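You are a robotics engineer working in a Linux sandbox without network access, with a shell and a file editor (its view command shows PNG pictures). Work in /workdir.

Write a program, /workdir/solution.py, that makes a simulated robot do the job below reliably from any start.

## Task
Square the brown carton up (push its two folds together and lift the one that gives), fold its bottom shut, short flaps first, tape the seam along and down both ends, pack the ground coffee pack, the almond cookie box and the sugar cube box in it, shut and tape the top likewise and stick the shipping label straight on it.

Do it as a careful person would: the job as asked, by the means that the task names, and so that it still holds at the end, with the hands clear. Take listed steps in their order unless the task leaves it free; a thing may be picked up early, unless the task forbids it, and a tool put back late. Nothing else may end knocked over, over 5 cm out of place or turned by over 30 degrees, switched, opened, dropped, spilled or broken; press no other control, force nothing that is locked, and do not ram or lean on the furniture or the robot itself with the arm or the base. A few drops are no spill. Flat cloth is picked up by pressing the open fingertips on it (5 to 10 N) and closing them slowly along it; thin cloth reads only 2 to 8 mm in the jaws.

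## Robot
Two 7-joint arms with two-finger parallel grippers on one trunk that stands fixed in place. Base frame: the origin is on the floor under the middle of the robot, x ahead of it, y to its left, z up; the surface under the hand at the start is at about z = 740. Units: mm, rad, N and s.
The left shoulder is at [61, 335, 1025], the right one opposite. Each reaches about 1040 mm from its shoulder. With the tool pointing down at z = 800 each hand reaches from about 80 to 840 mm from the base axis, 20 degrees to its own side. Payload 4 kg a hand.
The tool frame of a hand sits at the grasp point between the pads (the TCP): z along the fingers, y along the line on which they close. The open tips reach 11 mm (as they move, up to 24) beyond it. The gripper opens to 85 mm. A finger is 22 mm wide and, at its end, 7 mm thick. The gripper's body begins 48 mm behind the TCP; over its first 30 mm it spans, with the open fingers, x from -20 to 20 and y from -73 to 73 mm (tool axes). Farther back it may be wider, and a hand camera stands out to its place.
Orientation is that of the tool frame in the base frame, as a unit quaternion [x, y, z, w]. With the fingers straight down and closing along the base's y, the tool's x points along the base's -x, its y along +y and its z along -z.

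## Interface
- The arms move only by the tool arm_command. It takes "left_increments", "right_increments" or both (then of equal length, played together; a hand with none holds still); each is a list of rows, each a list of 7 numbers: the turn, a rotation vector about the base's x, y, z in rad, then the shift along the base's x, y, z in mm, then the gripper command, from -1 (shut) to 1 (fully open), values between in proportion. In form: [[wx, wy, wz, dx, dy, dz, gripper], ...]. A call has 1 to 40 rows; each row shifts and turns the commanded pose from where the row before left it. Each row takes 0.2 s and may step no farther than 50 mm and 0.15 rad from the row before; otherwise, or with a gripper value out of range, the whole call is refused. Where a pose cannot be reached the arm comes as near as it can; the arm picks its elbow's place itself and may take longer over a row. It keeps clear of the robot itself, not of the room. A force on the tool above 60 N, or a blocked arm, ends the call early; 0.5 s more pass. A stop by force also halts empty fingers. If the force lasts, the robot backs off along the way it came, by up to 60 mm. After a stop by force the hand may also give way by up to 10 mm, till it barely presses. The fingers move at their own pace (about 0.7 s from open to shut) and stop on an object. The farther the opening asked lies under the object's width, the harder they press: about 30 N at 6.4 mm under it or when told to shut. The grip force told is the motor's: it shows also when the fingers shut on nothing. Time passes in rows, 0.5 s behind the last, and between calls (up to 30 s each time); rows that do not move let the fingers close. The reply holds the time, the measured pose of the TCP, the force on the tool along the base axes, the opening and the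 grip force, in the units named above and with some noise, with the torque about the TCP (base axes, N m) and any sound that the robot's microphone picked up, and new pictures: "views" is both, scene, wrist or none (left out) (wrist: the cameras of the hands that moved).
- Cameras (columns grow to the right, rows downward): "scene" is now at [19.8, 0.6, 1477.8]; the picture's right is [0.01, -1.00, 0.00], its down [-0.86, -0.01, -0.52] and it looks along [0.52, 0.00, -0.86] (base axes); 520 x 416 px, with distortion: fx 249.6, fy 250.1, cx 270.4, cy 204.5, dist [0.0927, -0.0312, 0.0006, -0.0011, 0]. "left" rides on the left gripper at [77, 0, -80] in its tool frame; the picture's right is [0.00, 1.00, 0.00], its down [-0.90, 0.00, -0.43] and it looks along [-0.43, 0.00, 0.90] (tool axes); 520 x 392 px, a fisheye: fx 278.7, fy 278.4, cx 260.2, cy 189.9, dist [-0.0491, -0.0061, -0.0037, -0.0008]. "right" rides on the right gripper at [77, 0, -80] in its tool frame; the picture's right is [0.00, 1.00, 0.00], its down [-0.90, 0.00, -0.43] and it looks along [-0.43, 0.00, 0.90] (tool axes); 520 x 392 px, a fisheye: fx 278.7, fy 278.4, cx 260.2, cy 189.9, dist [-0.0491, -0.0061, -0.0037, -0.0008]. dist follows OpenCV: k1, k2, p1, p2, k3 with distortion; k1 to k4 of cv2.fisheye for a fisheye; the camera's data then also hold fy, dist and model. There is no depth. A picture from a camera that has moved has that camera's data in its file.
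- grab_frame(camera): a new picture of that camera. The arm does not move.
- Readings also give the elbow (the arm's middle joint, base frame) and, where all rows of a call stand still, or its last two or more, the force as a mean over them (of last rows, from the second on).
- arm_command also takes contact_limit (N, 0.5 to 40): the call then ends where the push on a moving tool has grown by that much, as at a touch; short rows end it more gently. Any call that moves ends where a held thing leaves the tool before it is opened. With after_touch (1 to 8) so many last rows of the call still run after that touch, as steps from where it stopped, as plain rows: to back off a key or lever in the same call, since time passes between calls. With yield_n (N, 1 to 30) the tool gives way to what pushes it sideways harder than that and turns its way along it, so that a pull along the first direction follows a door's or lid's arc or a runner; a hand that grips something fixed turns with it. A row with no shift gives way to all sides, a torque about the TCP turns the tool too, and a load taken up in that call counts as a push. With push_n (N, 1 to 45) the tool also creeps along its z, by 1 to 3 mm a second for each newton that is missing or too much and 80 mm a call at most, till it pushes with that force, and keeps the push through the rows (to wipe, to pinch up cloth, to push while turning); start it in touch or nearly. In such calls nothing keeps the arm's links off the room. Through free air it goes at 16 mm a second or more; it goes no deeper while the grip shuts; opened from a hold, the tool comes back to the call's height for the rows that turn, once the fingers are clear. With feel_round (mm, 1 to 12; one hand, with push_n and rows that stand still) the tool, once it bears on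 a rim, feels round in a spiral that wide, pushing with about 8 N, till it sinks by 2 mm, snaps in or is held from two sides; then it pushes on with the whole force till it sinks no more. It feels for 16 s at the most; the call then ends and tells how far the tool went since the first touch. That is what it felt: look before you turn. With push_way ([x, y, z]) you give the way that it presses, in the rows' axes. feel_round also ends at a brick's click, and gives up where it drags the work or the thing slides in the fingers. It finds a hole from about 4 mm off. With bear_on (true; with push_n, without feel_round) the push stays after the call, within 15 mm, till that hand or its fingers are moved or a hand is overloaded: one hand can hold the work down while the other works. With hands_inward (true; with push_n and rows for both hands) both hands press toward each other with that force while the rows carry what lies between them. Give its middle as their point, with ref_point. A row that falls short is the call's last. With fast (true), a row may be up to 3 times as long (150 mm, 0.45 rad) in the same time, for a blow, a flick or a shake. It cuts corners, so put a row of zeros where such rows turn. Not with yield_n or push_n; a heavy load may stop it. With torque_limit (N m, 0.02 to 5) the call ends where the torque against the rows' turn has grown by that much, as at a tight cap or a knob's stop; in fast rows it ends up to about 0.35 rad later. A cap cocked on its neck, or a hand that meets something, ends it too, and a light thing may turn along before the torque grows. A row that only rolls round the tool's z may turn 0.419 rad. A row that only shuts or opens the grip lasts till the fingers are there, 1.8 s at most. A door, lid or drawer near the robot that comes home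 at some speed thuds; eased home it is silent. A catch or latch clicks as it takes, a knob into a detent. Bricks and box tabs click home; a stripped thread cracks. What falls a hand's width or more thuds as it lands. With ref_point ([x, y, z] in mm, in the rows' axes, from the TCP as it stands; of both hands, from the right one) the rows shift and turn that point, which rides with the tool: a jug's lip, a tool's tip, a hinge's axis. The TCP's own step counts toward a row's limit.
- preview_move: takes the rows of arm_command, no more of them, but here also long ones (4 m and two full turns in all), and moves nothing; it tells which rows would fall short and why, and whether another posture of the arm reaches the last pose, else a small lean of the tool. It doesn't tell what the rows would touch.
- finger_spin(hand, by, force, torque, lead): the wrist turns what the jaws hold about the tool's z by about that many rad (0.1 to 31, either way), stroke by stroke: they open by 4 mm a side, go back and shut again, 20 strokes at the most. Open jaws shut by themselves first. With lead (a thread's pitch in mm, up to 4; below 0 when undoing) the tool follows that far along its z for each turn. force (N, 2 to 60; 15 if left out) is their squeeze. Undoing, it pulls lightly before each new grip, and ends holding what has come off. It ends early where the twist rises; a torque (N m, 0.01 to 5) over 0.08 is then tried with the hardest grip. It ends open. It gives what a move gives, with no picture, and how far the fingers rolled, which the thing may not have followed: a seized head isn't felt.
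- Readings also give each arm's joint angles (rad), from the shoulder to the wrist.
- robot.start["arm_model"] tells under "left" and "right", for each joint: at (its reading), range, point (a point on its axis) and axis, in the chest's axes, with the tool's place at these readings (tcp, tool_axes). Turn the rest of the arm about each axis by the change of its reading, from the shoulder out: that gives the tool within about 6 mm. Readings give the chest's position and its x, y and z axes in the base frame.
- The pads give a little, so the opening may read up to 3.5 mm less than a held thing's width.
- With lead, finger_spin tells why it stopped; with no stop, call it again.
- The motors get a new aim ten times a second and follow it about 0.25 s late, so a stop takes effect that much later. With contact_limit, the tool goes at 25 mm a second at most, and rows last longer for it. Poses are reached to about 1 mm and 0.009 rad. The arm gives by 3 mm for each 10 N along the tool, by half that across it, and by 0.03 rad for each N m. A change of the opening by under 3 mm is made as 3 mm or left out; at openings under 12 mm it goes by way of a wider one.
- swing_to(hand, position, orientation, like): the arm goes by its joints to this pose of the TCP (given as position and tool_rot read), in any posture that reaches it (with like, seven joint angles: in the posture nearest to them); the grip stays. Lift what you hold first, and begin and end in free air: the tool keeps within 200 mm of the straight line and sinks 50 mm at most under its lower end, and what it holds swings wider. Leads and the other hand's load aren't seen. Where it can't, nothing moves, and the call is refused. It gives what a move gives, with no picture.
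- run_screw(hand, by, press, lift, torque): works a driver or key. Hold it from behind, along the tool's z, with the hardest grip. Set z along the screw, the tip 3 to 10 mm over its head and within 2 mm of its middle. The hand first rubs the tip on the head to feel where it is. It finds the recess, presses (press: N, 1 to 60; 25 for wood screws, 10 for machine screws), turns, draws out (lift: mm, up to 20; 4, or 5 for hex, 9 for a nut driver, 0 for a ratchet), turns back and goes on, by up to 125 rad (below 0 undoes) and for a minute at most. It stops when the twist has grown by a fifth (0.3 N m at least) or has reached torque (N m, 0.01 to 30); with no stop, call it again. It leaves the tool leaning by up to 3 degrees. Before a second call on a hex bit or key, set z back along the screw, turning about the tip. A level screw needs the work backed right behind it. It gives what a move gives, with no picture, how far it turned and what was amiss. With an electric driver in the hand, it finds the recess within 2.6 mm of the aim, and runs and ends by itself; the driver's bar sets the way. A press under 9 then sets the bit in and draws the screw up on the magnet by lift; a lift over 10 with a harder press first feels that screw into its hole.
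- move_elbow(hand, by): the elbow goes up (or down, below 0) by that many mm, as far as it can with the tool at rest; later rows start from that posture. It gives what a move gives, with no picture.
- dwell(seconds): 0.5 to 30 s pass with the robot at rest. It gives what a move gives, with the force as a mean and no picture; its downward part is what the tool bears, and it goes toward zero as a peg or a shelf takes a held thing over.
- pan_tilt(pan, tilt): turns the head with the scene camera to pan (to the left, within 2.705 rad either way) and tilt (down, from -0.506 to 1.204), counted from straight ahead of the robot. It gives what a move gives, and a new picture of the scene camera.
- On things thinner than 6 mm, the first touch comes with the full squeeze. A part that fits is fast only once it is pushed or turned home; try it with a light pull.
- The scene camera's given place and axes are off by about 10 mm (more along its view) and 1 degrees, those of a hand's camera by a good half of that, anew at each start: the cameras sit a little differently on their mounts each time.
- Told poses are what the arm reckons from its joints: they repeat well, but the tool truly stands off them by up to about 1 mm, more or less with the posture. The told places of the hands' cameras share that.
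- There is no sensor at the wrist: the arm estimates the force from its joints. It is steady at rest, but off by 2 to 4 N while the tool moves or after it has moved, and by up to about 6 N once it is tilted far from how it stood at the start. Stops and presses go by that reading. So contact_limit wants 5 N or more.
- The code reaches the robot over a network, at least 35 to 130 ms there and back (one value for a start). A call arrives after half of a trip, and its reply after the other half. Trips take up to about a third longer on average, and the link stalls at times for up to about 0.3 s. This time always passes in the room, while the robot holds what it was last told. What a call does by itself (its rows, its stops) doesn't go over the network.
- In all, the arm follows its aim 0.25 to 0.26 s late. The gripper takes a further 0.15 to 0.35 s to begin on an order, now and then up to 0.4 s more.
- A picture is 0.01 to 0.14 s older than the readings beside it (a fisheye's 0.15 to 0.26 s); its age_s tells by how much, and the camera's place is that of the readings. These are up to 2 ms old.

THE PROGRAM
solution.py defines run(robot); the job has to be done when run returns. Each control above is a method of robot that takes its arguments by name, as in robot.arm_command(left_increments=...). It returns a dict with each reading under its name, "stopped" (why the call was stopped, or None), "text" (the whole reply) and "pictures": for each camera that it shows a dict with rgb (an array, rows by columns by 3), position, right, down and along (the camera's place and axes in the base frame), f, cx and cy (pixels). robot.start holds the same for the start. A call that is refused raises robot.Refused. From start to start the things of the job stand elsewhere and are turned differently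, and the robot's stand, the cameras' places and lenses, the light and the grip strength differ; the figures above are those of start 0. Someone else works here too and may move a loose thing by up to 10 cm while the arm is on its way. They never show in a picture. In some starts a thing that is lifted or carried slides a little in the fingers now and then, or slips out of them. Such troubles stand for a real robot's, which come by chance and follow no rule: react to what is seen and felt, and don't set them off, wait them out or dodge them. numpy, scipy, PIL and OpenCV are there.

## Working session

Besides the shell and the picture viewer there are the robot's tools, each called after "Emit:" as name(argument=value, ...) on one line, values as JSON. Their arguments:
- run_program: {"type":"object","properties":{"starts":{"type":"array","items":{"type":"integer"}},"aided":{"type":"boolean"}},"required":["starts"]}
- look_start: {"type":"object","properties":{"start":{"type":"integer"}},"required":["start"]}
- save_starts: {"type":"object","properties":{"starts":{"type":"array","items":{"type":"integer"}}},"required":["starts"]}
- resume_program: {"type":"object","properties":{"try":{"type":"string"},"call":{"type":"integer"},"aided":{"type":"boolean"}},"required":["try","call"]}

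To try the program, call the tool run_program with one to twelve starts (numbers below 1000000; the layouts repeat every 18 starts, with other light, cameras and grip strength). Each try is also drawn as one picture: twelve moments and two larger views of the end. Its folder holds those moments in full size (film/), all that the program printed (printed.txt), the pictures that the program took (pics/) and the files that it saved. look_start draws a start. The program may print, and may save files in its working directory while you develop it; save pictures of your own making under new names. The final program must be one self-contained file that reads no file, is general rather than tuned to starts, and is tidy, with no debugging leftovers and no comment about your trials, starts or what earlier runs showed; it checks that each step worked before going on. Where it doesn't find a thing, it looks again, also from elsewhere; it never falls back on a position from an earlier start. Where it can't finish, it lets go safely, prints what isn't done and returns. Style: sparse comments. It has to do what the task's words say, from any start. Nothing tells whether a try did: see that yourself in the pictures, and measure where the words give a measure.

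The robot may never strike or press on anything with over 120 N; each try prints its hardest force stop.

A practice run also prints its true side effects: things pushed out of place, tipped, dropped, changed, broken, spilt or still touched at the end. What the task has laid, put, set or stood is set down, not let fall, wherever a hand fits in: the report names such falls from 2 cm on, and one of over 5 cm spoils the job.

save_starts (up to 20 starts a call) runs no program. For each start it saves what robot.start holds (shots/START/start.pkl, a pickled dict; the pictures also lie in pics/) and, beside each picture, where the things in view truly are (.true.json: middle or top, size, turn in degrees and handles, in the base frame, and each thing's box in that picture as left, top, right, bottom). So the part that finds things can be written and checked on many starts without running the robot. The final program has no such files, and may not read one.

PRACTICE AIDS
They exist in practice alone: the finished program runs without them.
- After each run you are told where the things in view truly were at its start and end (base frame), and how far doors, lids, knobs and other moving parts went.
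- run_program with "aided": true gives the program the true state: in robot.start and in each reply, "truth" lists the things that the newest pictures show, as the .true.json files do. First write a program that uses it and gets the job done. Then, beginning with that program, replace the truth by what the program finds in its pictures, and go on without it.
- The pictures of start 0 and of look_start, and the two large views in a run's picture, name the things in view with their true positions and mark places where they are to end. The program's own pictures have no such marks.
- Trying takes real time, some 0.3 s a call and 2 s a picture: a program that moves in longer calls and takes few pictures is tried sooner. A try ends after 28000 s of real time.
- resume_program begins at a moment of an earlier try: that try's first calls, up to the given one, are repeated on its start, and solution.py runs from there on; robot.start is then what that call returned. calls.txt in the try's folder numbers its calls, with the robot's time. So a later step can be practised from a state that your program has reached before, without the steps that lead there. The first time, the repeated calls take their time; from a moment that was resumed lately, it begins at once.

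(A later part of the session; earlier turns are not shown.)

```bash
cd /workdir && ls src tmp | head -100 && wc -l src/*.py && cat src/70_job.py
```

```text
src:
00_base.py
05_dbg.py
10_arm.py
20_bot.py
30_shapes.py
40_cam.py
42_looks.py
44_eyes.py
45_truth.py
50_paths.py
60_plan.py
70_job.py

tmp:
__pycache__
a.png
b.png
b1.py
b256.py
base.py
c.png
c1.py
c2.py
c256.py
cal1.py
cal2.py
camrows.npy
casts.py
casts2.py
cl1.py
cloth.py
cmp.py
e1.py
e2.py
e3.py
e4.py
e5.py
ev.py
exp.py
f1.py
f2.py
f3.py
final_v1.py
fits_box.pkl
fits_flat.pkl
g0
g1
g1.py
g2.py
g232.py
g232b.py
g3.py
g4.py
goods.py
gunshape.py
k1
k1.py
k2
keep.py
known.json
leaf.json
log.txt
m.png
m1.png
m2.png
m3.png
mock0
mock1
mock10
mock11
mock12
mock13
mock14
mock15
mock16
mock17
mock2
mock22
mock3
mock4
mock5
mock6
mock7
mock8
mock9
mounts.pkl
moves.py
near.py
o1
o1.py
o2
o2.py
o3.py
offs.py
p0
p1
p_sol_a
p_sol_dev
plans.py
   145 src/00_base.py
   210 src/05_dbg.py
    85 src/10_arm.py
   159 src/20_bot.py
    65 src/30_shapes.py
   153 src/40_cam.py
   144 src/42_looks.py
   137 src/44_eyes.py
    61 src/45_truth.py
   207 src/50_paths.py
   164 src/60_plan.py
   699 src/70_job.py
  2229 total


class Job:
    def __init__(self, robot):
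        self.bot = Bot(robot)
        self.eyes = Eyes(self.bot)
        self.places, self.box, self.depth = {}, None, None
        self.gun, self.gun_home, self.loaded = None, None, ()

    def others(self, *names):
        return {k: v for k, v in self.places.items() if k not in names}

    def park(self, *hands):
        spots = {h: vec(450, -60 + 440 * SIDE[h], 1060) for h in hands}
        paths = {h: [(p, FORWARD, 85)] for h, p in spots.items() if norm(p - self.bot.p[h]) > 10}
        if paths:
            self.bot.travel(paths)

    def guesses(self, name):
        """Yields where to look for a thing: where it was, where the head sees it, then all over the table."""
        if name in self.places:
            yield self.places.pop(name)
        self.park(*HANDS)
        for place in self.eyes.search(name):
            yield place
            self.park(*HANDS)
        yield from (Place(x, y, 0) for y in (150, -50, -250, -450) for x in (440, 620, 800))

    def peer(self, name):
        """Measures a thing with a hand's camera from close by, and searches for it if need be."""
        height = 965 if name in (*GOODS, "label") else SAFE + 20
        for guess in self.guesses(name):
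            for _ in range(2):
                point = middle(name, guess) + Z * 40
                h = "left" if point[1] > -170 else "right"
                self.park(OTHER[h])
                self.bot.travel({h: [peering_pose(h, point, height)]}, settle=1, strict=False)
                place = self.eyes.find(name, guess, [h])
                if not place:
                    break
                if norm(place.c - guess.c) < 65:
                    self.places[name] = place
                    return
                guess = place
        raise Trouble("the %s isn't to be found" % name)

    def refind(self, name, cams):
        """Looks at a thing once more; tells whether it still lies where it did."""
        before = self.places.get(name)
        now = before and self.eyes.find(name, before, cams)
        if not now:
            self.peer(name)
            return False
        self.places[name] = now
        return norm(now.c - before.c) < 14 and abs(wrap(now.yaw - before.yaw)) < 6

    def survey(self):
        """Finds all things from the head, then has the hands' cameras look closer."""
        self.park(*HANDS)
        self.places = self.eyes.survey()
        for name in (*GOODS, "label", "tape gun", "flat carton"):
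            self.peer(name)
        leaflet = self.eyes.align(self.places) or next(self.eyes.search("leaflet"), None)
        if leaflet:
            self.places["leaflet"] = leaflet
        dbg_found(self.bot, "leaflet", leaflet, 0)
        self.depth = ground(self.places)

    def clear(self):
        """Sets aside those of the goods that lie where the carton has to stand or that it would put out of reach."""
        bot = self.bot
        spot = working_place(bot.arm, self.others("flat carton", *GOODS), self.depth, RIM_UP)
        for k, (name, size) in enumerate(GOODS.items()):
            place, room = self.places[name], Room({**self.others("flat carton", *list(GOODS)[:k + 1]), "open carton": spot})
            free = Room({"open carton": spot}).gap(place.put(footprint(size))) > 40
            if free and (grasping(bot.arm, room, place, size) or dragging(bot.arm, room, self.depth, place, size)):
                continue
            for _ in range(3):
                try:
                    h = self.pick(name)
                    goal = spare_place(bot.arm, h, Room({**self.others(name), "open carton": spot}), self.depth, self.eyes.cloth, size)
                    dbg("   aside", name, h, goal.c, goal.yaw)
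                    self.put_down(h, name, grasp_pose(goal, size), 130)
                    self.places[name] = goal
                    self.refind(name, [h])
                    break
                except Slipped:
                    self.withdraw()
                    self.peer(name)

    def slide(self, goal):
        """Drags the flat carton under the fingertips of both hands."""
        bot, flat = self.bot, self.places["flat carton"]
        turn = wrap(-90 - flat.toward(goal, 0.5).yaw)

        def way(h, z):
            return [press_pose(h, slide_place(self.places["flat carton"], goal, k), turn, z) for k in np.linspace(0, 1, 6)]
        bot.travel({h: way(h, 110)[:1] + way(h, 6) for h in HANDS}, 880, settle=1)
        if not self.refind("flat carton", HANDS):
            return
        bot.both(lambda h: way(h, 25)[:1], step=30)
        bot.both(lambda h: way(h, 5.5)[:1], step=6, settle=1)
        bot.both(lambda h: way(h, 5.5), step=18, turn=0.08, settle=1)
        bot.both(lambda h: way(h, 110)[-1:], settle=1)
        self.places["flat carton"] = goal
        self.refind("flat carton", HANDS)

    def take_folds(self, high):
        """Brings the fingertips against both folds, higher than their creases by high, and gives the carton's place as they feel it."""
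        bot = self.bot
        for _ in range(6):
            flat = self.places["flat carton"]
            goal = squaring_place(bot.arm, self.places)
            if goal is not flat:
                self.slide(goal)
                continue

            def folds(h, z=0, gap=8):
                flat = self.places["flat carton"]
                return shifted(lifter_pose(flat, 0, 200 + gap) if h == "left" else blocker_pose(flat, 17, gap + 1), Z * (z + high[h]))
            ways = opening_paths(flat)
            bot.travel({h: [folds(h, 85), folds(h), *ways[h][::4], ways[h][-1]] for h in HANDS}, 870, settle=1)
            if not self.refind("flat carton", HANDS):
                continue
            bot.both(lambda h: [folds(h, 62)])
            down = not bot.both(lambda h: [folds(h)], step=8, touch=12) and all(bot.p[h][2] < folds(h)[0][2] + 3 for h in HANDS)
            if down and bot.both(lambda h: [folds(h, 0, -9)], step=4, touch=8):
                flat = self.places["flat carton"]
                return flat.moved(np.mean([(bot.p[h] - folds(h, 0, 0)[0]) @ flat.e1 for h in HANDS]), 0)
            bot.both(lambda h: [shifted(bot.pose(h), Z * 90)])
        raise Trouble("the flat carton can't be taken by its folds")

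    def open_folds(self):
        """Pushes the folds together and lifts the left one. If it doesn't give, they are taken anew at other heights."""
        bot = self.bot
        for high in ((0, 0), (-1.2, 1), (0.8, -1.2), (-1.2, -1.2), (0.8, 1)):
            high = dict(zip(HANDS, high))
            flat = self.take_folds(high)
            ways = {h: [shifted(pose, Z * high[h]) for pose in way] for h, way in opening_paths(flat).items()}
            bot.both(lambda h: ways[h][:11], step=25, settle=1)
            dbg("   give %.1f" % bot.give())
            dbg_peek(bot, "half")
            if -3 < bot.give() < 20:
                bot.both(lambda h: opening_paths(flat)[h][11:], step=25, settle=1, strict=False)
                return flat
            bot.both(lambda h: ways[h][10::-1], step=25)
            bot.both(lambda h: [shifted(ways[h][0], Z * z - flat.e1 * SIDE[h] * 16) for z in (0, 90)], step=25)
        raise Trouble("the flat carton doesn't give")

    def open_tube(self):
        """Opens the carton into a tube and bends that past upright so that it stays open."""
        bot, flat = self.bot, self.open_folds()
        dbg_peek(bot, "open")
        bot.go("right", bending_pose(flat, 105, 35), bending_pose(flat, 105, 10), step=40)
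        bot.go("right", *(bending_pose(flat, a) for a in (105, 109, 114)), step=8)
        dbg_peek(bot, "taken")
        bot.play({"left": [shifted(bot.pose("left"), Z * 30 - flat.e1 * 60)], "right": [bending_pose(flat, a) for a in (120, 125, 129)]}, step=20, settle=1)
        dbg_peek(bot, "bent")
        bot.wait(12)
        bot.go("right", *(bending_pose(flat, a) for a in range(125, 99, -5)), bending_pose(flat, 94, 8), bending_pose(flat, 92, 45), step=14)
        dbg_peek(bot, "free")
        return flat.moved(170 - SHOVE, 0, 90)

    def square(self):
        for _ in range(3):
            self.box = self.open_tube()
            self.overlook(208)
            if self.shows("right", tube_looks, least=0.75):
                del self.places["flat carton"]
                return
            self.peer("flat carton")
        raise Trouble("the carton doesn't stay squared up")

    def overlook(self, top):
        """Brings the right hand's camera over the carton; the left hand waits beside it."""
        p = self.bot.p["left"]
        aside = vec(430, max(p[1], self.box.c[1] + 270), max(p[2], 1000))
        self.bot.travel({"right": [overlook_pose(self.box, top)], "left": [(aside, FORWARD, 85)]}, 1000, settle=1)

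    def shows(self, cam, looks, *free, least=0.45):
        """Tells whether the carton looks like that, at once or from another place, and keeps where it was seen."""
        box = self.eyes.carton(cam, self.box, looks, *free, least=least)
        if not box and cam == "right":
            self.bot.shift(cam, Z * 60 - self.box.e1 * 50, settle=1, strict=False)
        box = box or self.eyes.carton(cam if cam == "right" else "scene", self.box, looks, *free, least=least)
        self.box = box or self.box
        return bool(box)

    def see(self, cam, state, looks, *free):
        if not self.shows(cam, looks, *free):
            raise Trouble("the carton isn't " + state)

    def see_open(self, rim, splay):
        self.overlook(rim + 70)
        self.see("right", "standing open", *open_shape(rim, 0, splay))

    def taped(self, top):
        self.overlook(top)
        return self.shows("right", lambda: shut_looks(top, True)) and self.eyes.taped(self.box, top)

    def carry(self, path, spot, roll, hold):
        """Takes the carton between both hands along path(hand, gap) and sets it down on the spot; tells whether it stayed between them."""
        bot = self.bot

        def down(h, lift, gap):
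            return clamp_pose(h, spot, MIDDLE[roll] + lift, roll, gap, *hold)
        bot.travel({h: [shifted(path(h, 45)[0], Z * 60), *path(h, -6)[::3], down(h, 0, -6), down(h, 60, 45)] for h in HANDS})
        bot.both(lambda h: path(h, 45)[:1] + path(h, 22)[:1], settle=3)
        free = dict(bot.force)
        for gap in (-6, -10, -14):
            bot.both(lambda h: path(h, gap)[:1], step=6, settle=3)
            squeeze = np.mean([(bot.force[h] - free[h]) @ self.box.e2 * SIDE[h] for h in HANDS])
            dbg("   squeeze %.1f at %d" % (squeeze, gap))
            if squeeze > 6:
                break
        ways, self.loaded = {h: path(h, gap) + [down(h, 12, gap)] for h in HANDS}, HANDS
        for k in range(-3, len(ways["left"]), 5):
            if squeeze > 6:
                bot.both(lambda h: ways[h][max(k, 0):k + 5], step=22, turn=0.1, settle=1)
            dbg_drop(bot, k)
            dbg("   give %.1f" % bot.give())
            if MOCK and not dbg("   mock"): continue
            if squeeze <= 6 or bot.give() < 3.5:
                across = bot.p["left"] - bot.p["right"]
                self.box = Place(*(bot.p["right"] + across / 2)[:2], math.degrees(math.atan2(-across[0], across[1])))
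                self.set_down()
                return False
        dbg_peek(bot, "over")
        bot.both(lambda h: [down(h, -2, gap)], step=4, settle=1)
        self.box, self.loaded = spot, ()
        dbg_peek(bot, "set")
        bot.both(lambda h: [shifted(bot.pose(h), down(h, 0, 8)[0] - down(h, 0, gap)[0])], step=8)
        bot.both(lambda h: [down(h, 25, 30), down(h, 130, 60)], step=35)
        return True

    def lies(self, shut):
        """Finds the carton after a slip; tells whether it lies on a short wall."""
        for back in (0, 80):
            self.overlook(230 + back)
            found = self.eyes.fallen(self.box, shut)
            if found:
                self.box, lying = found
                return lying
        raise Trouble("the carton has slipped and can't be taken up again")

    def stand(self):
        """Squares the tube between the hands and stands it bottom up."""
        roll, spot = 90, working_place(self.bot.arm, self.places, self.depth, RIM_DOWN)
        for _ in range(4 + len(DROPS)):
            if self.carry(lambda h, gap: standing_path(h, self.box, roll, spot, gap), spot, 180, STAND_HOLD):
                return self.see_open(RIM_DOWN, 0)
            roll = 90 if self.lies(False) else 180
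        raise Trouble("the hands don't hold the carton")

    def flip(self):
        roll, spot = 180, working_place(self.bot.arm, self.places, self.depth, RIM_UP)
        for _ in range(4 + len(DROPS)):
            if self.carry(lambda h, gap: flipping_path(h, self.box, roll, spot, gap), spot, 0, FLIP_HOLD):
                return self.see_open(RIM_UP, 0)
            roll = 90 if self.lies(True) else 180 * self.eyes.taped(self.box, RIM_DOWN + 4)
        raise Trouble("the hands don't hold the carton")

    def turn(self, spot):
        """Moves the upright carton to another place."""
        for _ in range(4):
            there = self.carry(lambda h, gap: moving_path(h, self.box, spot, gap), spot, 0, FLIP_HOLD)
            if not self.taped(RIM_UP + 4):
                raise Trouble("the carton isn't standing shut")
            if there:
                return
        raise Trouble("the hands don't hold the carton")

    def spread(self, rim, angle):
        """Bends the long flaps outward: their creases give, and there is room for a hand."""
        bot, flaps = self.bot, spread_flaps(self.box, rim)
        bot.travel({h: [shifted(f.pose(0, 8), Z * 60 - f.out * 50), f.pose(0, 8), f.pose(angle)] for h, f in flaps.items()}, TABLE + rim + 144)
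        bot.both(lambda h: [shifted(flaps[h].pose(0, 8), Z * 50), flaps[h].pose(0, 8)], step=20)
        bot.both(lambda h: [flaps[h].pose(a) for a in np.linspace(0, angle, 6)], step=14, settle=angle // 14)
        dbg_peek(bot, "spread")
        bot.both(lambda h: [flaps[h].pose(0.7 * angle), flaps[h].pose(0.4 * angle), shifted(flaps[h].pose(0.35 * angle), Z * 80)], step=25)
< truncated lines 395-524 >
...ng, start, lean, *give)
            last = (mark - out * firmer, end - np.clip(off[2], -9, 4), lean)
            if self.lay(last, step=5):
                return last, mark + off[0]
            dbg("   NO RIP")
            along = mark + off[0] + out * 3
            self.roll((along, *last[1:]), (along, start, lean), step=8)
        raise Trouble("the tape doesn't stick to the carton's end")

    def tape_far_end(self, top):
        """Sticks the tape to the far wall and rolls it up onto the top; gives the roller's height there."""
        self.bot.travel({"right": self.gun.course(self.box, top, FAR_LEAN)}, carrying=True)
        self.roll((142, top + 20, FAR_LEAN), (132, top - TAIL, FAR_LEAN), step=30, settle=2)
        self.gun = self.eyes.gun() or self.gun
        (far, _, _), touch = self.tail(118, top - TAIL, top - 3, FAR_LEAN, 4.5, 9)
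        self.box, far = self.box.moved(touch - ROLLER_END, 0), far - touch + ROLLER_END
        over = top + (6 if top > RIM_DOWN else 3)
        self.roll((far, top, FAR_LEAN), (far - 2, over - 2, FAR_LEAN), (far - 6, over, FAR_LEAN), (80, over, FAR_LEAN), step=4, settle=2)
        return over + np.clip(self.roll((78, over, FAR_LEAN), settle=1)[2] - 4.5, -4, 4)

    def tape_near_end(self, top, over):
        """Rolls the tape round the edge and down the near wall, and tilts the gun till its blade cuts; tells whether it stayed whole till then."""
        sag = self.roll((-105, over, NEAR_LEAN), (-113, over - 1, NEAR_LEAN), (-118, top - 2, NEAR_LEAN), (-118, top - 6, NEAR_LEAN), step=3, settle=2)[2]
        (near, z, _), _ = self.tail(-114, top - 9 - np.clip(sag, -6, 3), top - TAIL, NEAR_LEAN, 2.2, 3.5)
        whole = "snap" not in self.bot.heard
        for push, lean in ((0, -47), (0, -42), (0, -38), (1, -35), (3, -32), (3, -50), (5, -40), (7, -30)):
            self.roll((near + push, z, lean), step=6, settle=2)
            if self.bot.heard.rfind("snap") > self.bot.heard.rfind("rip"):
                return whole
        raise Trouble("the tape isn't cut")

    def lay_strip(self, rim):
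        """Tapes the seam from the far wall to the near one, while the left hand holds the carton; tells whether the tape ran through."""
        bot, top, pressing = self.bot, rim + 4, self.bot.pose("left")
        self.fetch_gun()
        if norm(bot.p["left"] - pressing[0]) > 30:
            return False
        if norm(bot.pose("left")[0] - pressing[0]) > 0.5:
            bot.go("left", pressing, step=6, settle=2)
        bot.heard = ""
        over = self.tape_far_end(top)
        self.roll((76, over, FAR_LEAN))
        box, side = self.box, side_pose(self.box, rim)
        around = (side[0] + box.e2 * 40 - box.e1 * 60 + Z * 60, tool(-Z - box.e2 * 0.5, -box.e1 - box.e2), 85)
        bot.play({"left": [shifted(bot.pose("left"), Z * 27), around, shifted(side, Z * 15)], "right": [bot.pose("right")]}, carrying="right")
        bot.go("left", shifted(side, -Z * 19), step=10, settle=2)
        dbg_peek(bot, "side", "left")
        self.gun = self.eyes.gun() or self.gun
        along = self.lay((0, over, FAR_LEAN), (-96, over - 1.5, NEAR_LEAN), step=8)
        whole = self.tape_near_end(top, over - 1.5) and along
        self.roll((-135, top - TAIL, -38), step=8)
        dbg_peek(bot, "cut")
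        self.roll((-135, top - 30, -30, -120), (-80, top + 20, -25, -170), step=30)
        bot.go("left", shifted(side, Z * 30 + box.e2 * 30), shifted(side, Z * 100 + box.e2 * 80))
        return whole

    def tape(self, rim):
        """Lays a strip of tape; if it isn't whole, the flaps are pressed shut again for another one."""
        for _ in range(3):
            try:
                whole = self.lay_strip(rim)
            except Trouble as trouble:
                print("The taping was broken off: %s." % trouble)
                dbg_fail(self, trouble)
                whole = False
            self.return_gun()
            dbg_inspect(self, rim)
            if whole and self.taped(rim + 4):
                return
            self.hold_seam(rim)
        raise Trouble("the seam isn't taped")

    def drag(self, name, room):
        bot, size = self.bot, GOODS[name]
        choice = dragging(bot.arm, room, self.depth, self.places[name], size)
        if not choice:
            raise Trouble("the %s is out of reach" % name)
        h, R, d = choice
        dbg("   drag", name, h, d)

        def over(z):
            return drag_pose(R, self.places[name], size, z)
        self.park(OTHER[h])
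        bot.travel({h: [over(110), over(0), shifted(over(0), d), shifted(over(110), d)]}, 990, settle=1)
        if self.refind(name, [h]):
            bot.go(h, over(15), step=30)
            if bot.go(h, over(-8), step=4, touch=5):
                bot.go(h, shifted(bot.pose(h), -Z * 3), shifted(bot.pose(h), d - Z * 3), step=8, settle=1)
                self.places[name] = Place(*(self.places[name].c + d)[:2], self.places[name].yaw)
            bot.go(h, over(15), over(110), settle=1)
            self.refind(name, [h])

    def pick(self, name, then=()):
        """Takes one of the goods with a hand that also reaches the poses in then, and tells which; one that lies badly is dragged first."""
        bot, size = self.bot, GOODS[name]

        def grasp(z):
            return grasp_pose(self.places[name], size, z)
        for _ in range(8):
            room = Room({**self.others(name), **({"open carton": self.box} if self.box else {})})
            choice = grasping(bot.arm, room, self.places[name], size, then)
            if not choice:
                self.drag(name, room)
                continue
            h, self.places[name] = choice
            self.park(OTHER[h])
            bot.travel({h: [grasp(85), grasp(0), grasp(200)]}, 990, settle=1)
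            if not self.refind(name, [h]):
                continue
            bot.go(h, grasp(35))
            if not bot.go(h, grasp(0), step=8, touch=10) and abs(bot.jaws(h, size[1] - 8) + 1.5 - size[1]) < 5:
                self.loaded = (h,)
                bot.go(h, (*grasp(215)[:2], bot.grip[h]), step=35, settle=1, carrying=True)
                return h
            bot.jaws(h, size[1] + 18)
        raise Trouble("the %s can't be taken" % name)

    def put_down(self, h, name, pose, height):
        """Brings one of the goods from that height over the pose down to it, till it touches, and lets go."""
        bot, down = self.bot, (*pose[:2], self.bot.grip[h])
        bot.travel({h: [shifted(down, Z * height), down]}, 965, settle=1, carrying=True)
        if bot.width[h] < GOODS[name][1] - 6:
            raise Slipped("the %s slipped out" % name)
        slid, hang = self.eyes.slip(h, name) or (0 * Z, 15)
        down = shifted(down, -down[1] @ slid)
        bot.go(h, shifted(down, Z * height), shifted(down, Z * (20 + hang)), step=20, carrying=True)
        bot.go(h, shifted(down, -Z * 8), step=4, touch=6)
        dbg_peek(bot, "stowed", h)
        bot.jaws(h, GOODS[name][1] + 12)
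        self.loaded = ()
        bot.shift(h, Z * height, step=30, settle=1)

    def stow(self, name, along, level):
        for _ in range(6):
            try:
                pose = stow_pose(self.box, GOODS[name], along, level)
                h = self.pick(name, [shifted(pose, Z * (200 - level))])
                self.put_down(h, name, pose, 200 - level)
            except Slipped:
                self.withdraw()
                self.overlook(RIM_UP + 70)
                h = "right"
            self.box = self.eyes.carton(h, self.box, *open_shape(RIM_UP, 0, SPLAY * 2 / 3)) or self.box
            if self.eyes.packed(h, name, self.box):
                del self.places[name]
                return
            self.peer(name)
        raise Trouble("the %s doesn't get into the carton" % name)

    def pack(self):
        coffee, cookies, sugar = GOODS
        self.stow(coffee, 36, FLOOR)
        self.stow(cookies, -36, FLOOR)
        self.stow(sugar, 31, FLOOR + GOODS[coffee][2])
        self.see_open(RIM_UP, SPLAY * 2 / 3)

    def take_label(self, goal, top):
        """Takes the label by its free end with the left hand."""
        bot = self.bot
        for _ in range(4):
            self.peer("label")
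            self.park("right")
            label = self.places["label"]
            way = label_path(label, self.box)
            bot.travel({"left": way}, 960)
            bot.go("left", way[1], settle=1)
            if norm((self.eyes.find("label", label, ["left"]) or label).c - label.c) < 22:
                break
            bot.go("left", way[0])
        else:
            raise Trouble("the label can't be taken")
        beside, on, _ = label_poses(label, goal, top)
        bot.go("left", beside, step=25)
        bot.go("left", on, step=10, settle=1)
        bot.jaws("left", 0, 5)
        bot.shift("left", Z * 20, step=7)
        bot.go("left", (*shifted(dipped(on, 125, 27), -label.e1 * 20)[:2], 0), step=30, settle=1)

    def aim_label(self, goal, top):
        """Shows the label to the right hand's camera, and gives the left hand's pose that holds it straight, just over the goal."""
        bot, inward = self.bot, goal.moved(0, -20)
        lay = label_poses(self.places["label"], goal, top)[2]
        self.park("right")
        bot.travel({"left": [dipped(lay, 80, 20), shifted(lay, Z * 30), lay, shifted(lay, -goal.e1 * 40)]}, 930, step=35)
        bot.go("left", shifted(lay, Z * 30 + inward.c - goal.c), step=25, strict=False)
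        bot.travel({"right": [overlook_pose(inward, top + 20)]}, 1000, settle=1)
        held = self.eyes.label(inward, top + 32)
        if not held:
            bot.shift("right", Z * 50 + goal.e1 * 40, settle=1, strict=False)
            held = self.eyes.label(inward, top + 32)
        if not held:
            return None
        turn = rot(Z, goal.yaw - held.yaw)
        return goal.c + turn @ (bot.p["left"] - held.c) * (1, 1, 0) + Z * (lay[0][2] - TABLE), turn @ lay[1], 0

    def stick_label(self, lay, goal, top):
        """Pins the label's far end to the carton with the right hand while the left one slips out from under it; gives its place if it stays."""
        bot = self.bot
        finger = tips_at(tool(-Z + goal.e2 * 0.6, -goal.e2), goal.at(25, -5, top), 0, 11)
        bot.travel({"right": [shifted(finger, Z * 80 - goal.e2 * 50), finger]}, 960)
        bot.go("left", shifted(lay, Z * 30), lay, step=8, settle=1)
        dbg_peek(bot, "label down", "right")
        bot.go("right", shifted(finger, Z * 25), shifted(finger, Z * 12), step=25)
        bot.go("right", shifted(finger, -Z * 10), step=4, touch=8)
        bot.shift("right", -Z * 4.5, settle=3)
        bot.go("left", (lay[0] + Z * 1.5, lay[1], 16), settle=3)
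        bot.shift("left", -goal.e1 * 40, step=6, strict=False)
        dbg_peek(bot, "label free", "right")
        bot.play({"left": [dipped(shifted(bot.pose("left"), goal.e1 * 15), 60, 20)], "right": [shifted(finger, Z * 40)]}, strict=False)
        bot.go("left", tips_at(tool(-Z - goal.e2 * 0.5, goal.e1), goal.at(20, 180, top + 110), 0), strict=False)
        bot.go("right", overlook_pose(goal, top - 20), settle=1)
        return self.eyes.label(goal, top + 2)

    def label(self):
        """Sticks the label on a long flap and presses it all over."""
        bot, top = self.bot, RIM_UP + 4
        spot = labelling_place(bot.arm, self.places, self.box)
        if spot is not self.box:
            self.turn(spot)
        goal, lay, stuck = self.box.moved(0, 38), None, None
        for _ in range(4):
            if not lay:
                self.take_label(goal, top)
            lay = self.aim_label(goal, top)
            stuck = lay and self.stick_label(lay, goal, top)
            if stuck:
                break
        else:
            raise Trouble("the label doesn't stay on the carton")
        for along in (36, 0, -36):
            dab = tips_at(tool(-Z, goal.e1), stuck.at(along, 0, top), 26)
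            bot.go("right", shifted(dab, Z * 25), shifted(dab, Z * 8), step=25)
            bot.go("right", shifted(dab, -Z * 12), step=4, touch=8)
            bot.go("right", shifted(bot.pose("right"), -Z * 3), shifted(dab, Z * 25), step=15)
        bot.travel({"right": [overlook_pose(goal, top - 20)]}, 900, settle=1)
        stuck = self.eyes.label(stuck, top)
        dbg_peek(bot, "label end")
        self.park(*HANDS)
        if not stuck or abs(stuck.yaw - goal.yaw) > 8:
            raise Trouble("the label doesn't lie straight on the carton")

    def withdraw(self):
        """Opens the hands that held something and lifts them."""
        hands, self.loaded = self.loaded, ()
        apart = unit(self.bot.p["left"] - self.bot.p["right"]) * 45 * (len(hands) - 1)
        free = {h: (self.bot.aim[h][0] + apart * SIDE[h], self.bot.aim[h][1], 85) for h in hands}
        self.bot.play({h: [pose] for h, pose in free.items()}, step=10, settle=3, strict=False)
        self.bot.play({h: [raised(h, pose, SAFE)] for h, pose in free.items()}, strict=False)

    def set_down(self):
        """Lowers what the hands may still hold till it touches, and lets go."""
        bot, lowest = self.bot, TABLE + (125 if len(self.loaded) > 1 else 25)
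        bot.play({h: [shifted(bot.pose(h), Z * min(0, lowest - bot.p[h][2]))] for h in self.loaded}, step=8, touch=8, strict=False)
        self.withdraw()

    def let_go(self):
        """Sets down what the hands hold and takes them out of the way."""
        bot = self.bot
        if self.loaded:
            self.set_down()
        for h in HANDS:
            bot.go(h, raised(h, bot.pose(h), SAFE + 60), strict=False)
        if self.gun and bot.width["right"] > 10:
            self.lower_gun()
        self.park(*HANDS)

    def steps(self):
        return (("finding the things", lambda: (self.survey(), self.clear())), ("squaring the carton", self.square), ("standing it bottom up", self.stand),
                ("folding the bottom", lambda: (self.spread(RIM_DOWN, 45), self.shut(RIM_DOWN, 30))), ("taping the bottom", lambda: self.tape(RIM_DOWN)),
                ("turning the carton over", self.flip), ("opening the top", lambda: self.spread(RIM_UP, 85)), ("packing", self.pack),
                ("folding the top", lambda: self.shut(RIM_UP, SPLAY)), ("taping the top", lambda: self.tape(RIM_UP)), ("labelling", self.label))


def run(robot):
    robot = dbg_robot(robot)
    job = Job(robot)
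    steps = job.steps()
    for k, (_, step) in enumerate(steps):
        if dbg_stage(job, k, _): continue
        try:
            step()
        except Exception as trouble:
            dbg_fail(job, trouble)
            print("Stopped: %s. Not done: %s." % (trouble, ", ".join(name for name, _ in steps[k:])))
            with contextlib.suppress(Trouble, robot.Refused):
                job.let_go()
            dbg_end(job)
            return
    dbg_stage(job, len(steps), "end")
    dbg_end(job)
```

```bash
cd /workdir && cat src/05_dbg.py && cat mk.py && cat exp.py && cat tmp/e1.py
```

```text
import json, pickle, base64, sys, os, time, traceback
LOG, SEEN = open("log.txt", "w"), open("seen.jsonl", "w")
MOCK = [float(os.environ["MOCK_DROOP"])] if "MOCK_DROOP" in os.environ else None
RESUME, UNTIL, PEEK = None, 99, True
INSPECT = False
KNOWN, START = None, [-1]
np.set_printoptions(precision=2, suppress=True)


def dbg(*a):
    print(*a, file=LOG, flush=True)


class Counter:
    def __init__(self, robot):
        self.robot, self.start, self.Refused, self.calls = robot, robot.start, robot.Refused, 0

    def __getattr__(self, name):
        def call(**k):
            self.calls += 1
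            COUNT[0] = self.calls
            return getattr(self.robot, name)(**k)
        return call


COUNT, JOB = [0], [None]


def dbg_robot(robot):
    pic = robot.start["pictures"]["scene"]
    START[0] = KNOWN["F"].get("%.2f%.2f" % (pic["cx"], pic["f"]), -1)
    return Counter(robot)


def dbg_where():
    f = sys._getframe()
    while f and not (isinstance(f.f_locals.get("self"), Job) and f.f_code.co_name not in ("<lambda>", "park", "overlook", "roll", "lay")):
        f = f.f_back
    return "%s:%d" % (f.f_code.co_name, f.f_lineno) if f else ""


def dbg_call(b):
    r = b.last
    s = "#%d %s t=%.0f" % (COUNT[0], dbg_where(), r["t"])
    for h in HANDS:
        s += " |%s %s F%s w%.0f" % (h[0], ",".join("%.0f" % x for x in b.p[h]), ",".join("%.0f" % x for x in b.force[h]), b.width[h])
    if r.get("heard"):
        s += " heard=%s" % r["heard"]
    if r.get("stopped"):
        s += " STOP " + r["stopped"][11:].replace("the force on the tool changed by as much as was asked; the commanded pose now lies on the row's line, as far along as the tool got", "touch")
    dbg(s)
    dbg("        q", " | ".join(",".join("%.2f" % x for x in b.q[h]) + " e" + ",".join("%.0f" % x for x in r[h + "_elbow"]) + " g%.0f" % r[h + "_grip_force"] for h in HANDS))
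    for line in r["text"].split("\n"):
        if "out of reach" in line:
            dbg("   SHORT", line.replace("out of reach, approached as far as the arm can", "")[:200])


TRUTH = {}


def dbg_tag():
    f, names = sys._getframe(1), []
    while f:
        if isinstance(f.f_locals.get("self"), (Job, Eyes)) and f.f_code.co_name not in ("grab", "view", "see", "<lambda>", "<listcomp>", "<genexpr>"):
            names.append(f.f_code.co_name + (" " + f.f_locals["name"] if not names and isinstance(f.f_locals.get("name"), str) else ""))
        f = f.f_back
    return "<".join(names[:3])


def dbg_truth(r, tag, cam, bot=None):
    T = {t["name"].replace("brown carton ", ""): t for t in r.get("truth", [])}
    TRUTH.update({n: (COUNT[0], t) for n, t in T.items()})
    if not MOCK:
        job = JOB[0]
        extra = {"opening": bot.width.get(cam), "box": job and job.box and [*job.box.c[:2], job.box.yaw]} if bot else {}
        print(json.dumps({"call": COUNT[0], "tag": tag, "cam": cam, "truth": T, **extra}), file=SEEN, flush=True)
    return T


def dbg_recent(bot, name):
    def recent():
        return {n: t for n, (c, t) in TRUTH.items() if c >= COUNT[0] - 2}
    if name not in recent() and TRUTH and PEEK:
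        dbg_truth(bot.robot.grab_frame(camera="scene"), "peek truth", "scene")
    return recent()


def dbg_found(bot, name, place, q, *more):
    T = true_place(name, {n: t for n, (c, t) in TRUTH.items() if c >= COUNT[0] - 2 or name in ("leaflet", "flat carton")})
    dbg("   found", name, place and "%.0f %.0f %.1f" % (*place.c[:2], place.yaw), "q %.2f" % q, *("%.1f" % m for m in more),
        T and place and "ERR %.1f %.1f %.1f" % (*T.local(place.c)[:2], wrap(place.yaw - T.yaw, 180)) or "")


def dbg_carton(bot, guess, x, q):
    T = dbg_recent(bot, "brown carton")
    box, p = true_box(T, len(x) == 4 and T.get("brown carton", {}).get("tilt", 0) > 45 and T["brown carton"]["tilt"] < 135), Place(*x[:3])
    dbg("   carton q %.2f moved %.1f %.1f %.1f" % (q, *guess.local(p.c)[:2], p.yaw - guess.yaw), np.round(x[3:]), box and "ERR %.1f %.1f %.1f" % (*box.local(p.c)[:2], wrap(p.yaw - box.yaw, 90)) or "")
    if T:
        dbg_line(T, "seen")


def dbg_held(bot, h, name, x, q):
    t = dbg_recent(bot, name).get(name)
    p, R, _ = grasp_pose(Place(0, 0, 0), GOODS[name])
    dbg("   held", name, "q %.2f" % q, np.round(x, 1), "TRUE %s tilt %s" % (np.round(R @ (bot.R[h].T @ (vec(*t["centre"]) - bot.p[h])) + p - Z * (TABLE + GOODS[name][2] / 2), 1), t["tilt"]) if t else "")


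def dbg_gun(bot, gun, q):
    t, s = dbg_recent(bot, "red tape gun").get("red tape gun"), ""
    if t:
        R, p = bot.R["right"], bot.p["right"]
        c, h = R.T @ (vec(*t["centre"]) - p), R.T @ (vec(*t["handles"][0]) - p)
        droop = math.degrees(math.atan2((c - h)[2], (c - h)[0]))
        s = "TRUE %.1f %s" % (droop, np.round(-Gun(droop=droop).R @ c, 1))
    dbg("   gun droop %.1f q %.2f" % (gun.droop, q), np.round(gun.p, 1), s)


def dbg_line(T, tag):
    c = T.get("brown carton")
    s = "   T %s " % tag + ("c=%s yaw=%s tilt=%s " % (",".join("%.0f" % x for x in c["centre"]), c["yaw"], c["tilt"]) if c else "")
    s += " ".join("%s=%.0f" % ("".join(w[0] for w in n.split()[:2]), t["now"]) for n, t in sorted(T.items()) if "now" in t)
    if c and tag.startswith(("stow", "open", "label", "shut")):
        box = true_box(T)
        for n, t in T.items():
            if (n in GOODS or n == "shipping label") and norm(box.local(t["centre"])[:2]) < 130:
                s += " %s@%s,%d,%d" % (n.split()[1], ",".join("%.0f" % x for x in box.local(t["centre"])), wrap(t["yaw"] - box.yaw - 90, 180), t["tilt"])
    dbg(s)


def dbg_peek(b, tag, cam="scene"):
    if PEEK and not MOCK and (TRUTH or tag == "failed"):
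        T = dbg_truth(b.robot.grab_frame(camera=cam), "peek " + tag, cam)
        if T:
            dbg_line(T, tag)


def dbg_roller(b, gun, box, mark):
    A = b.R["right"] @ gun.R.T
    p = box.local(b.p["right"] + A @ (ROLLER - gun.p))
    dbg("   roller %.1f %.1f %.1f lean %.1f  aim %.1f %.1f  F %s" % (*p, math.degrees(math.atan2(-A[:, 0] @ box.e1, -A[2, 0])), mark[0], mark[1], np.round(b.force["right"] @ box.R, 1)))


def dbg_inspect(job, rim):
    if MOCK or not INSPECT:
        return
    b, box = job.bot, job.box
    job.park("right")
    for R, eye in ((tool(-Z + box.e1 * 1.0, box.e1), box.at(-220, 0, rim + 200)), (tool(-Z - box.e1 * 0.1, box.e1), box.at(250, 0, rim + 130))):
        p = eye - R @ (77, 0, -80)
        try:
            b.travel({"right": [(p, R, 85)]}, settle=1)
        except Trouble:
            pass
        dbg_peek(b, "inspect", "right")


def dbg_route(b, routes, paths):
    pass


def dbg_stage(job, k, name):
    JOB[0] = job
    if RESUME:
        state = pickle.loads(base64.b64decode(RESUME))
        if k < state["k"]:
            return True
        if k == state["k"]:
            job.bot.robot.calls = COUNT[0] = state["calls"]
            job.places = {n: Place(*v) for n, v in state["places"].items()}
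            job.box = state["box"] and Place(*state["box"])
            job.depth = ground({n: Place(*v) for n, v in state["first"].items()})
            job.first = state["first"]
            job.bot.aim, job.bot.grip = state["aim"], state["grip"]
            job.eyes.__dict__.update(state["eyes"])
            job.eyes.samples = {h: [0] * 9 for h in HANDS}
    flat = {n: (*p.c[:2], p.yaw) for n, p in job.places.items()}
    if k == 1:
        job.first = flat
    state = dict(k=k, calls=COUNT[0], places=flat, box=job.box and (*job.box.c[:2], job.box.yaw), first=getattr(job, "first", None),
                 aim=job.bot.aim, grip=job.bot.grip, eyes={a: v for a, v in job.eyes.__dict__.items() if a in ("error", "cast")})
    with open("stage%d.txt" % k, "w") as f:
        f.write(base64.b64encode(pickle.dumps(state)).decode())
    dbg("== %d %s  call %d t=%.0f" % (k, name, COUNT[0], job.bot.last["t"]), job.box and "box %.0f %.0f %.1f" % (*job.box.c[:2], job.box.yaw) or "")
    return k >= UNTIL


def dbg_end(job):
    if not MOCK:
        dbg_peek(job.bot, "end")


def dbg_fail(job, trouble):
    dbg("FAILED", trouble, "|", " ".join("%s:%d" % (f.name, f.lineno) for f in traceback.extract_tb(trouble.__traceback__)))
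    dbg_peek(job.bot, "failed")
    for h in HANDS:
        dbg_peek(job.bot, "failed", h)


DROPS = []


def dbg_drop(bot, k):
    if DROPS and k >= DROPS[0]:
        DROPS.pop(0)
        d = unit(bot.p["left"] - bot.p["right"])
        keep = {h: bot.pose(h) for h in HANDS}
        bot.both(lambda h: [shifted(keep[h], d * SIDE[h] * 17)], settle=3)
        bot.both(lambda h: [keep[h]], step=6, settle=2)
        dbg_peek(bot, "dropped at %d" % k)
"""mk.py [truth|final] [until=K] [resume=RUN:STAGE] [nopeek] -> solution.py"""
import sys,re,glob,py_compile,pickle,base64
a=sys.argv[1:]; opt=dict(x.split('=') for x in a if '=' in x)
files=sorted(glob.glob('/workdir/src/[0-9]*.py'))
if 'truth' in a: files=[f for f in files if '44_eyes' not in f]
if 'final' in a: files=[f for f in files if '05_dbg' not in f and '45_truth' not in f]
parts=[open(f).read() for f in files]
if 'truth' not in a: parts=[p.split('\n\nclass Eyes:\n    """Stand-in')[0] for p in parts]
s=''.join(parts)
if 'final' in a: s=''.join(l for l in s.splitlines(True) if not re.search(r'\bdbg\w*\(',l))
r=None
if 'resume' in opt:
    run,k=opt['resume'].split(':'); r=open(f'/workdir/runs/{run}/stage{k}.txt').read(); print('resume at call',pickle.loads(base64.b64decode(r))['calls'])
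s=s.replace('RESUME, UNTIL, PEEK = None, 99, True','RESUME, UNTIL, PEEK = %r, %s, %s'%(r,opt.get('until',99),'nopeek' not in a))
s=s.replace('INSPECT = False','INSPECT = %s'%('inspect' in a)).replace('KNOWN, START = None','KNOWN, START = '+open('/workdir/tmp/known.json').read())
out=opt.get('out','/workdir/solution.py'); open(out,'w').write(s); py_compile.compile(out,doraise=True); print(s.count('\n'),'lines')
"""exp.py FILE : solution.py = dev build + FILE (which defines run)"""
import sys,subprocess
subprocess.run(['python3','/workdir/mk.py','out=/workdir/tmp/base.py']+sys.argv[2:])
open('/workdir/solution.py','w').write(open('/workdir/tmp/base.py').read()+'\n\nwhole = run\n'+open(sys.argv[1]).read())
def run(robot):
    bot = Bot(robot)
    bot.grip = {h: 60 for h in HANDS}
    tube, spot = Place(471.5, 1.5, -12.0), Place(440, -130, 33)
    ways = {h: standing_path(h, tube, spot, -6) for h in HANDS}
    z = np.mean([bot.p[h][2] for h in HANDS])
    def T(tag):
        r = robot.grab_frame(camera='scene'); T = {t['name']: t for t in r['truth']}
        print(tag, 'give %.1f' % bot.give(), [np.round(bot.p[h]) for h in HANDS], [np.round(bot.force[h]) for h in HANDS], bot.width, T['brown carton']['centre'], T['brown carton']['tilt'], T['brown carton back wall']['now'], bot.last['stopped'])
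    T('0')
    bot.both(lambda h: [shifted(ways[h][0], Z * (z - ways[h][0][0][2]))], step=4, settle=2); T('squeezed')
    bot.both(lambda h: ways[h][1:2], step=22, settle=1); T('up')
    bot.both(lambda h: ways[h][2:5], step=22, turn=0.1, settle=1); T('5')
    bot.both(lambda h: ways[h][5:10], step=22, turn=0.1, settle=1); T('10')
```

```bash
cd /workdir && sed -n 268,400p src/70_job.py
```

```text
                raise Trouble("the carton isn't standing shut")
            if there:
                return
        raise Trouble("the hands don't hold the carton")

    def spread(self, rim, angle):
        """Bends the long flaps outward: their creases give, and there is room for a hand."""
        bot, flaps = self.bot, spread_flaps(self.box, rim)
        bot.travel({h: [shifted(f.pose(0, 8), Z * 60 - f.out * 50), f.pose(0, 8), f.pose(angle)] for h, f in flaps.items()}, TABLE + rim + 144)
        bot.both(lambda h: [shifted(flaps[h].pose(0, 8), Z * 50), flaps[h].pose(0, 8)], step=20)
        bot.both(lambda h: [flaps[h].pose(a) for a in np.linspace(0, angle, 6)], step=14, settle=angle // 14)
        dbg_peek(bot, "spread")
        bot.both(lambda h: [flaps[h].pose(0.7 * angle), flaps[h].pose(0.4 * angle), shifted(flaps[h].pose(0.35 * angle), Z * 80)], step=25)
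        self.see_open(rim, 0.45 * angle)

    def fold_short(self, rim, splay):
        """Folds both short flaps at once, then holds them down with the open right hand."""
        bot, box = self.bot, self.box
        short, long = short_flaps(box, rim), long_flaps(box, rim)
        ways = {h: [shifted(f.pose(0, 22), Z * 50), f.pose(0, 22), f.pose(120), *long[h].approach(splay), long[h].pose(90)] for h, f in short.items()}
        bot.travel(ways, TABLE + rim + 120)
        bot.both(lambda h: [short[h].pose(0, 22)], step=25)
        bot.both(lambda h: [short[h].pose(a) for a in range(0, 121, 15)], step=14, settle=12)
        dbg_peek(bot, "short")
        off = {h: [f.pose(70), shifted(f.pose(60), Z * 75)] for h, f in short.items()}
        bot.play({"left": off["left"] + long["left"].approach(splay)[:1], "right": off["right"] + [holding_pose(box, rim, 135)]}, step=40, settle=1)
        self.see("right", "standing with its short flaps folded", *open_shape(rim, -60, splay * 2 / 3))
        bot.play({"left": long_flaps(self.box, rim)["left"].approach(splay), "right": [holding_pose(self.box, rim, 70)]}, step=40)
        bot.go("right", holding_pose(self.box, rim, 0), step=14, settle=1)
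        dbg_peek(bot, "pressed")

    def shut(self, rim, splay):
        """Folds the short flaps, then the long ones, which stand out by up to splay; the left hand stays on the seam."""
        self.fold_short(rim, splay)
        bot, box = self.bot, self.box
        long = long_flaps(box, rim)

        def fold(h):
            return [long[h].pose(a) for a in range(-splay, 91, 15)] + [long[h].pose(90, -3 - 5 * (h == "left"))]
        bot.go("left", *fold("left"), step=16, settle=1)
        dbg_peek(bot, "long 1")
        bot.go("right", holding_pose(box, rim, 115), *long["right"].approach(splay))
        bot.go("right", *fold("right"), step=16, settle=6)
        dbg_peek(bot, "long 2")
        off = {h: [f.pose(60), shifted(f.pose(45), Z * 40)] for h, f in long.items()}
        bot.play(off)
        self.hold_seam(rim)

    def hold_seam(self, rim):
        """Presses both long flaps, which have sprung back a little, shut with the left hand, which stays there."""
        self.overlook(rim + 45)
        self.see("right", "standing with its flaps folded", *open_shape(rim, -88, -53))
        bot, box = self.bot, self.box
        onto, span = span_approach(box, rim), span_pose(box, rim)
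        bot.travel({"right": [(box.at(0, -230, rim + 150), FORWARD, 60)]})
        bot.travel({"left": [*onto, span, side_pose(box, rim)]}, 1000)
        bot.go("left", onto[1], settle=2)
        free = bot.force["left"][2]
        bot.go("left", shifted(span, Z * 20), shifted(span, -Z * 15), step=12, settle=3)
        bot.shift("left", Z * np.clip((bot.force["left"][2] - free - 24) / 2, -8, 5), settle=3)
        dbg_peek(bot, "span %.1f" % (bot.force["left"][2] - free))
        if not 10 < bot.force["left"][2] - free < 40:
            raise Trouble("the flaps don't shut")
        self.see("left", "shut", lambda: shut_looks(rim + 4, False))

    def fetch_gun(self):
        bot = self.bot

        def grip(z):
            gun = self.places["tape gun"]
            return gun.at(*GUN_GRIP[:2], 29 + GUN_GRIP[2] + z), gun.R @ FORWARD, 55
        for _ in range(5):
            bot.travel({"right": [grip(110), grip(0), grip(250)]}, 960, settle=1)
            if not self.refind("tape gun", ["right"]):
                continue
            bot.go("right", grip(50))
            if not bot.go("right", grip(0), step=8, touch=15) and 16 < bot.jaws("right", 0, 6) < 28:
                self.gun_home = self.gun_home or self.places["tape gun"]
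                bot.go("right", (*grip(150)[:2], 0), step=35, settle=2)
                if bot.width["right"] > 10:
                    self.gun = self.eyes.gun()
                    if self.gun:
                        return
                    bot.go("right", (*grip(0)[:2], 0), step=10, settle=1)
            bot.jaws("right", 55)
        raise Trouble("the tape gun can't be taken")

    def lower_gun(self):
        """Lowers the gun onto its place; if its nose hangs, it turns level in the fingers as it lands."""
        bot, gun = self.bot, self.gun
        home, self.places["tape gun"] = self.gun_home.moved(0.3 * gun.droop, 0), self.gun_home

        def grip(z):
            return home.at(*gun.p[:2], max(29 + gun.p[2], 27) + z), home.R @ FORWARD, 0
        hang = 205 * sind(max(gun.droop, 0))
        bot.travel({"right": [grip(250), grip(0)]}, carrying=True)
        bot.go("right", grip(hang + 20), carrying=True)
        bot.go("right", grip(0), step=10, settle=1)
        bot.jaws("right", 55)
        bot.shift("right", Z * 110, settle=1)

    def return_gun(self):
        """Brings the gun back to where it was taken from, also from where it has fallen."""
        for _ in range(4):
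            with contextlib.suppress(Slipped):
                if self.gun and self.bot.width["right"] > 10:
                    self.lower_gun()
            self.gun = None
            self.refind("tape gun", ["right"])
            place, home = self.places["tape gun"], self.gun_home or self.places["tape gun"]
            if norm(place.c - home.c) < 30 and abs(wrap(place.yaw - home.yaw)) < 15:
                self.gun_home = None
                return
            self.fetch_gun()
        raise Trouble("the tape gun can't be put back")

    def roll(self, *marks, **how):
        """Moves the gun's roller through marks (along, height, lean); gives how far it is held off the last, along the carton's axes."""
        self.bot.go("right", *(self.gun.slewed(self.gun.pose(self.box, *m)) for m in marks), carrying=True, strict=False, **how)
        dbg_roller(self.bot, self.gun, self.box, marks[-1])
        return self.box.local(self.gun.roller(self.bot.p["right"], self.bot.R["right"])) - (marks[-1][0], 0, marks[-1][1])

    def lay(self, *marks, step):
        """Rolls through the marks; tells whether tape was heard to come off the roll."""
        since = len(self.bot.heard)
        self.roll(*marks, step=step, settle=2)
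        return "rip" in self.bot.heard[since:]

    def bear(self, along, z, lean, least, most):
        """Moves the roller against an end wall till the arm gives by least and the tape is heard to stick, or by most; gives its mark and offset."""
        out, shut, since = math.copysign(1, along), self.bot.width["right"], len(self.bot.heard)
        for _ in range(16):
            off = self.roll((along, z, lean), step=4, settle=2)
```

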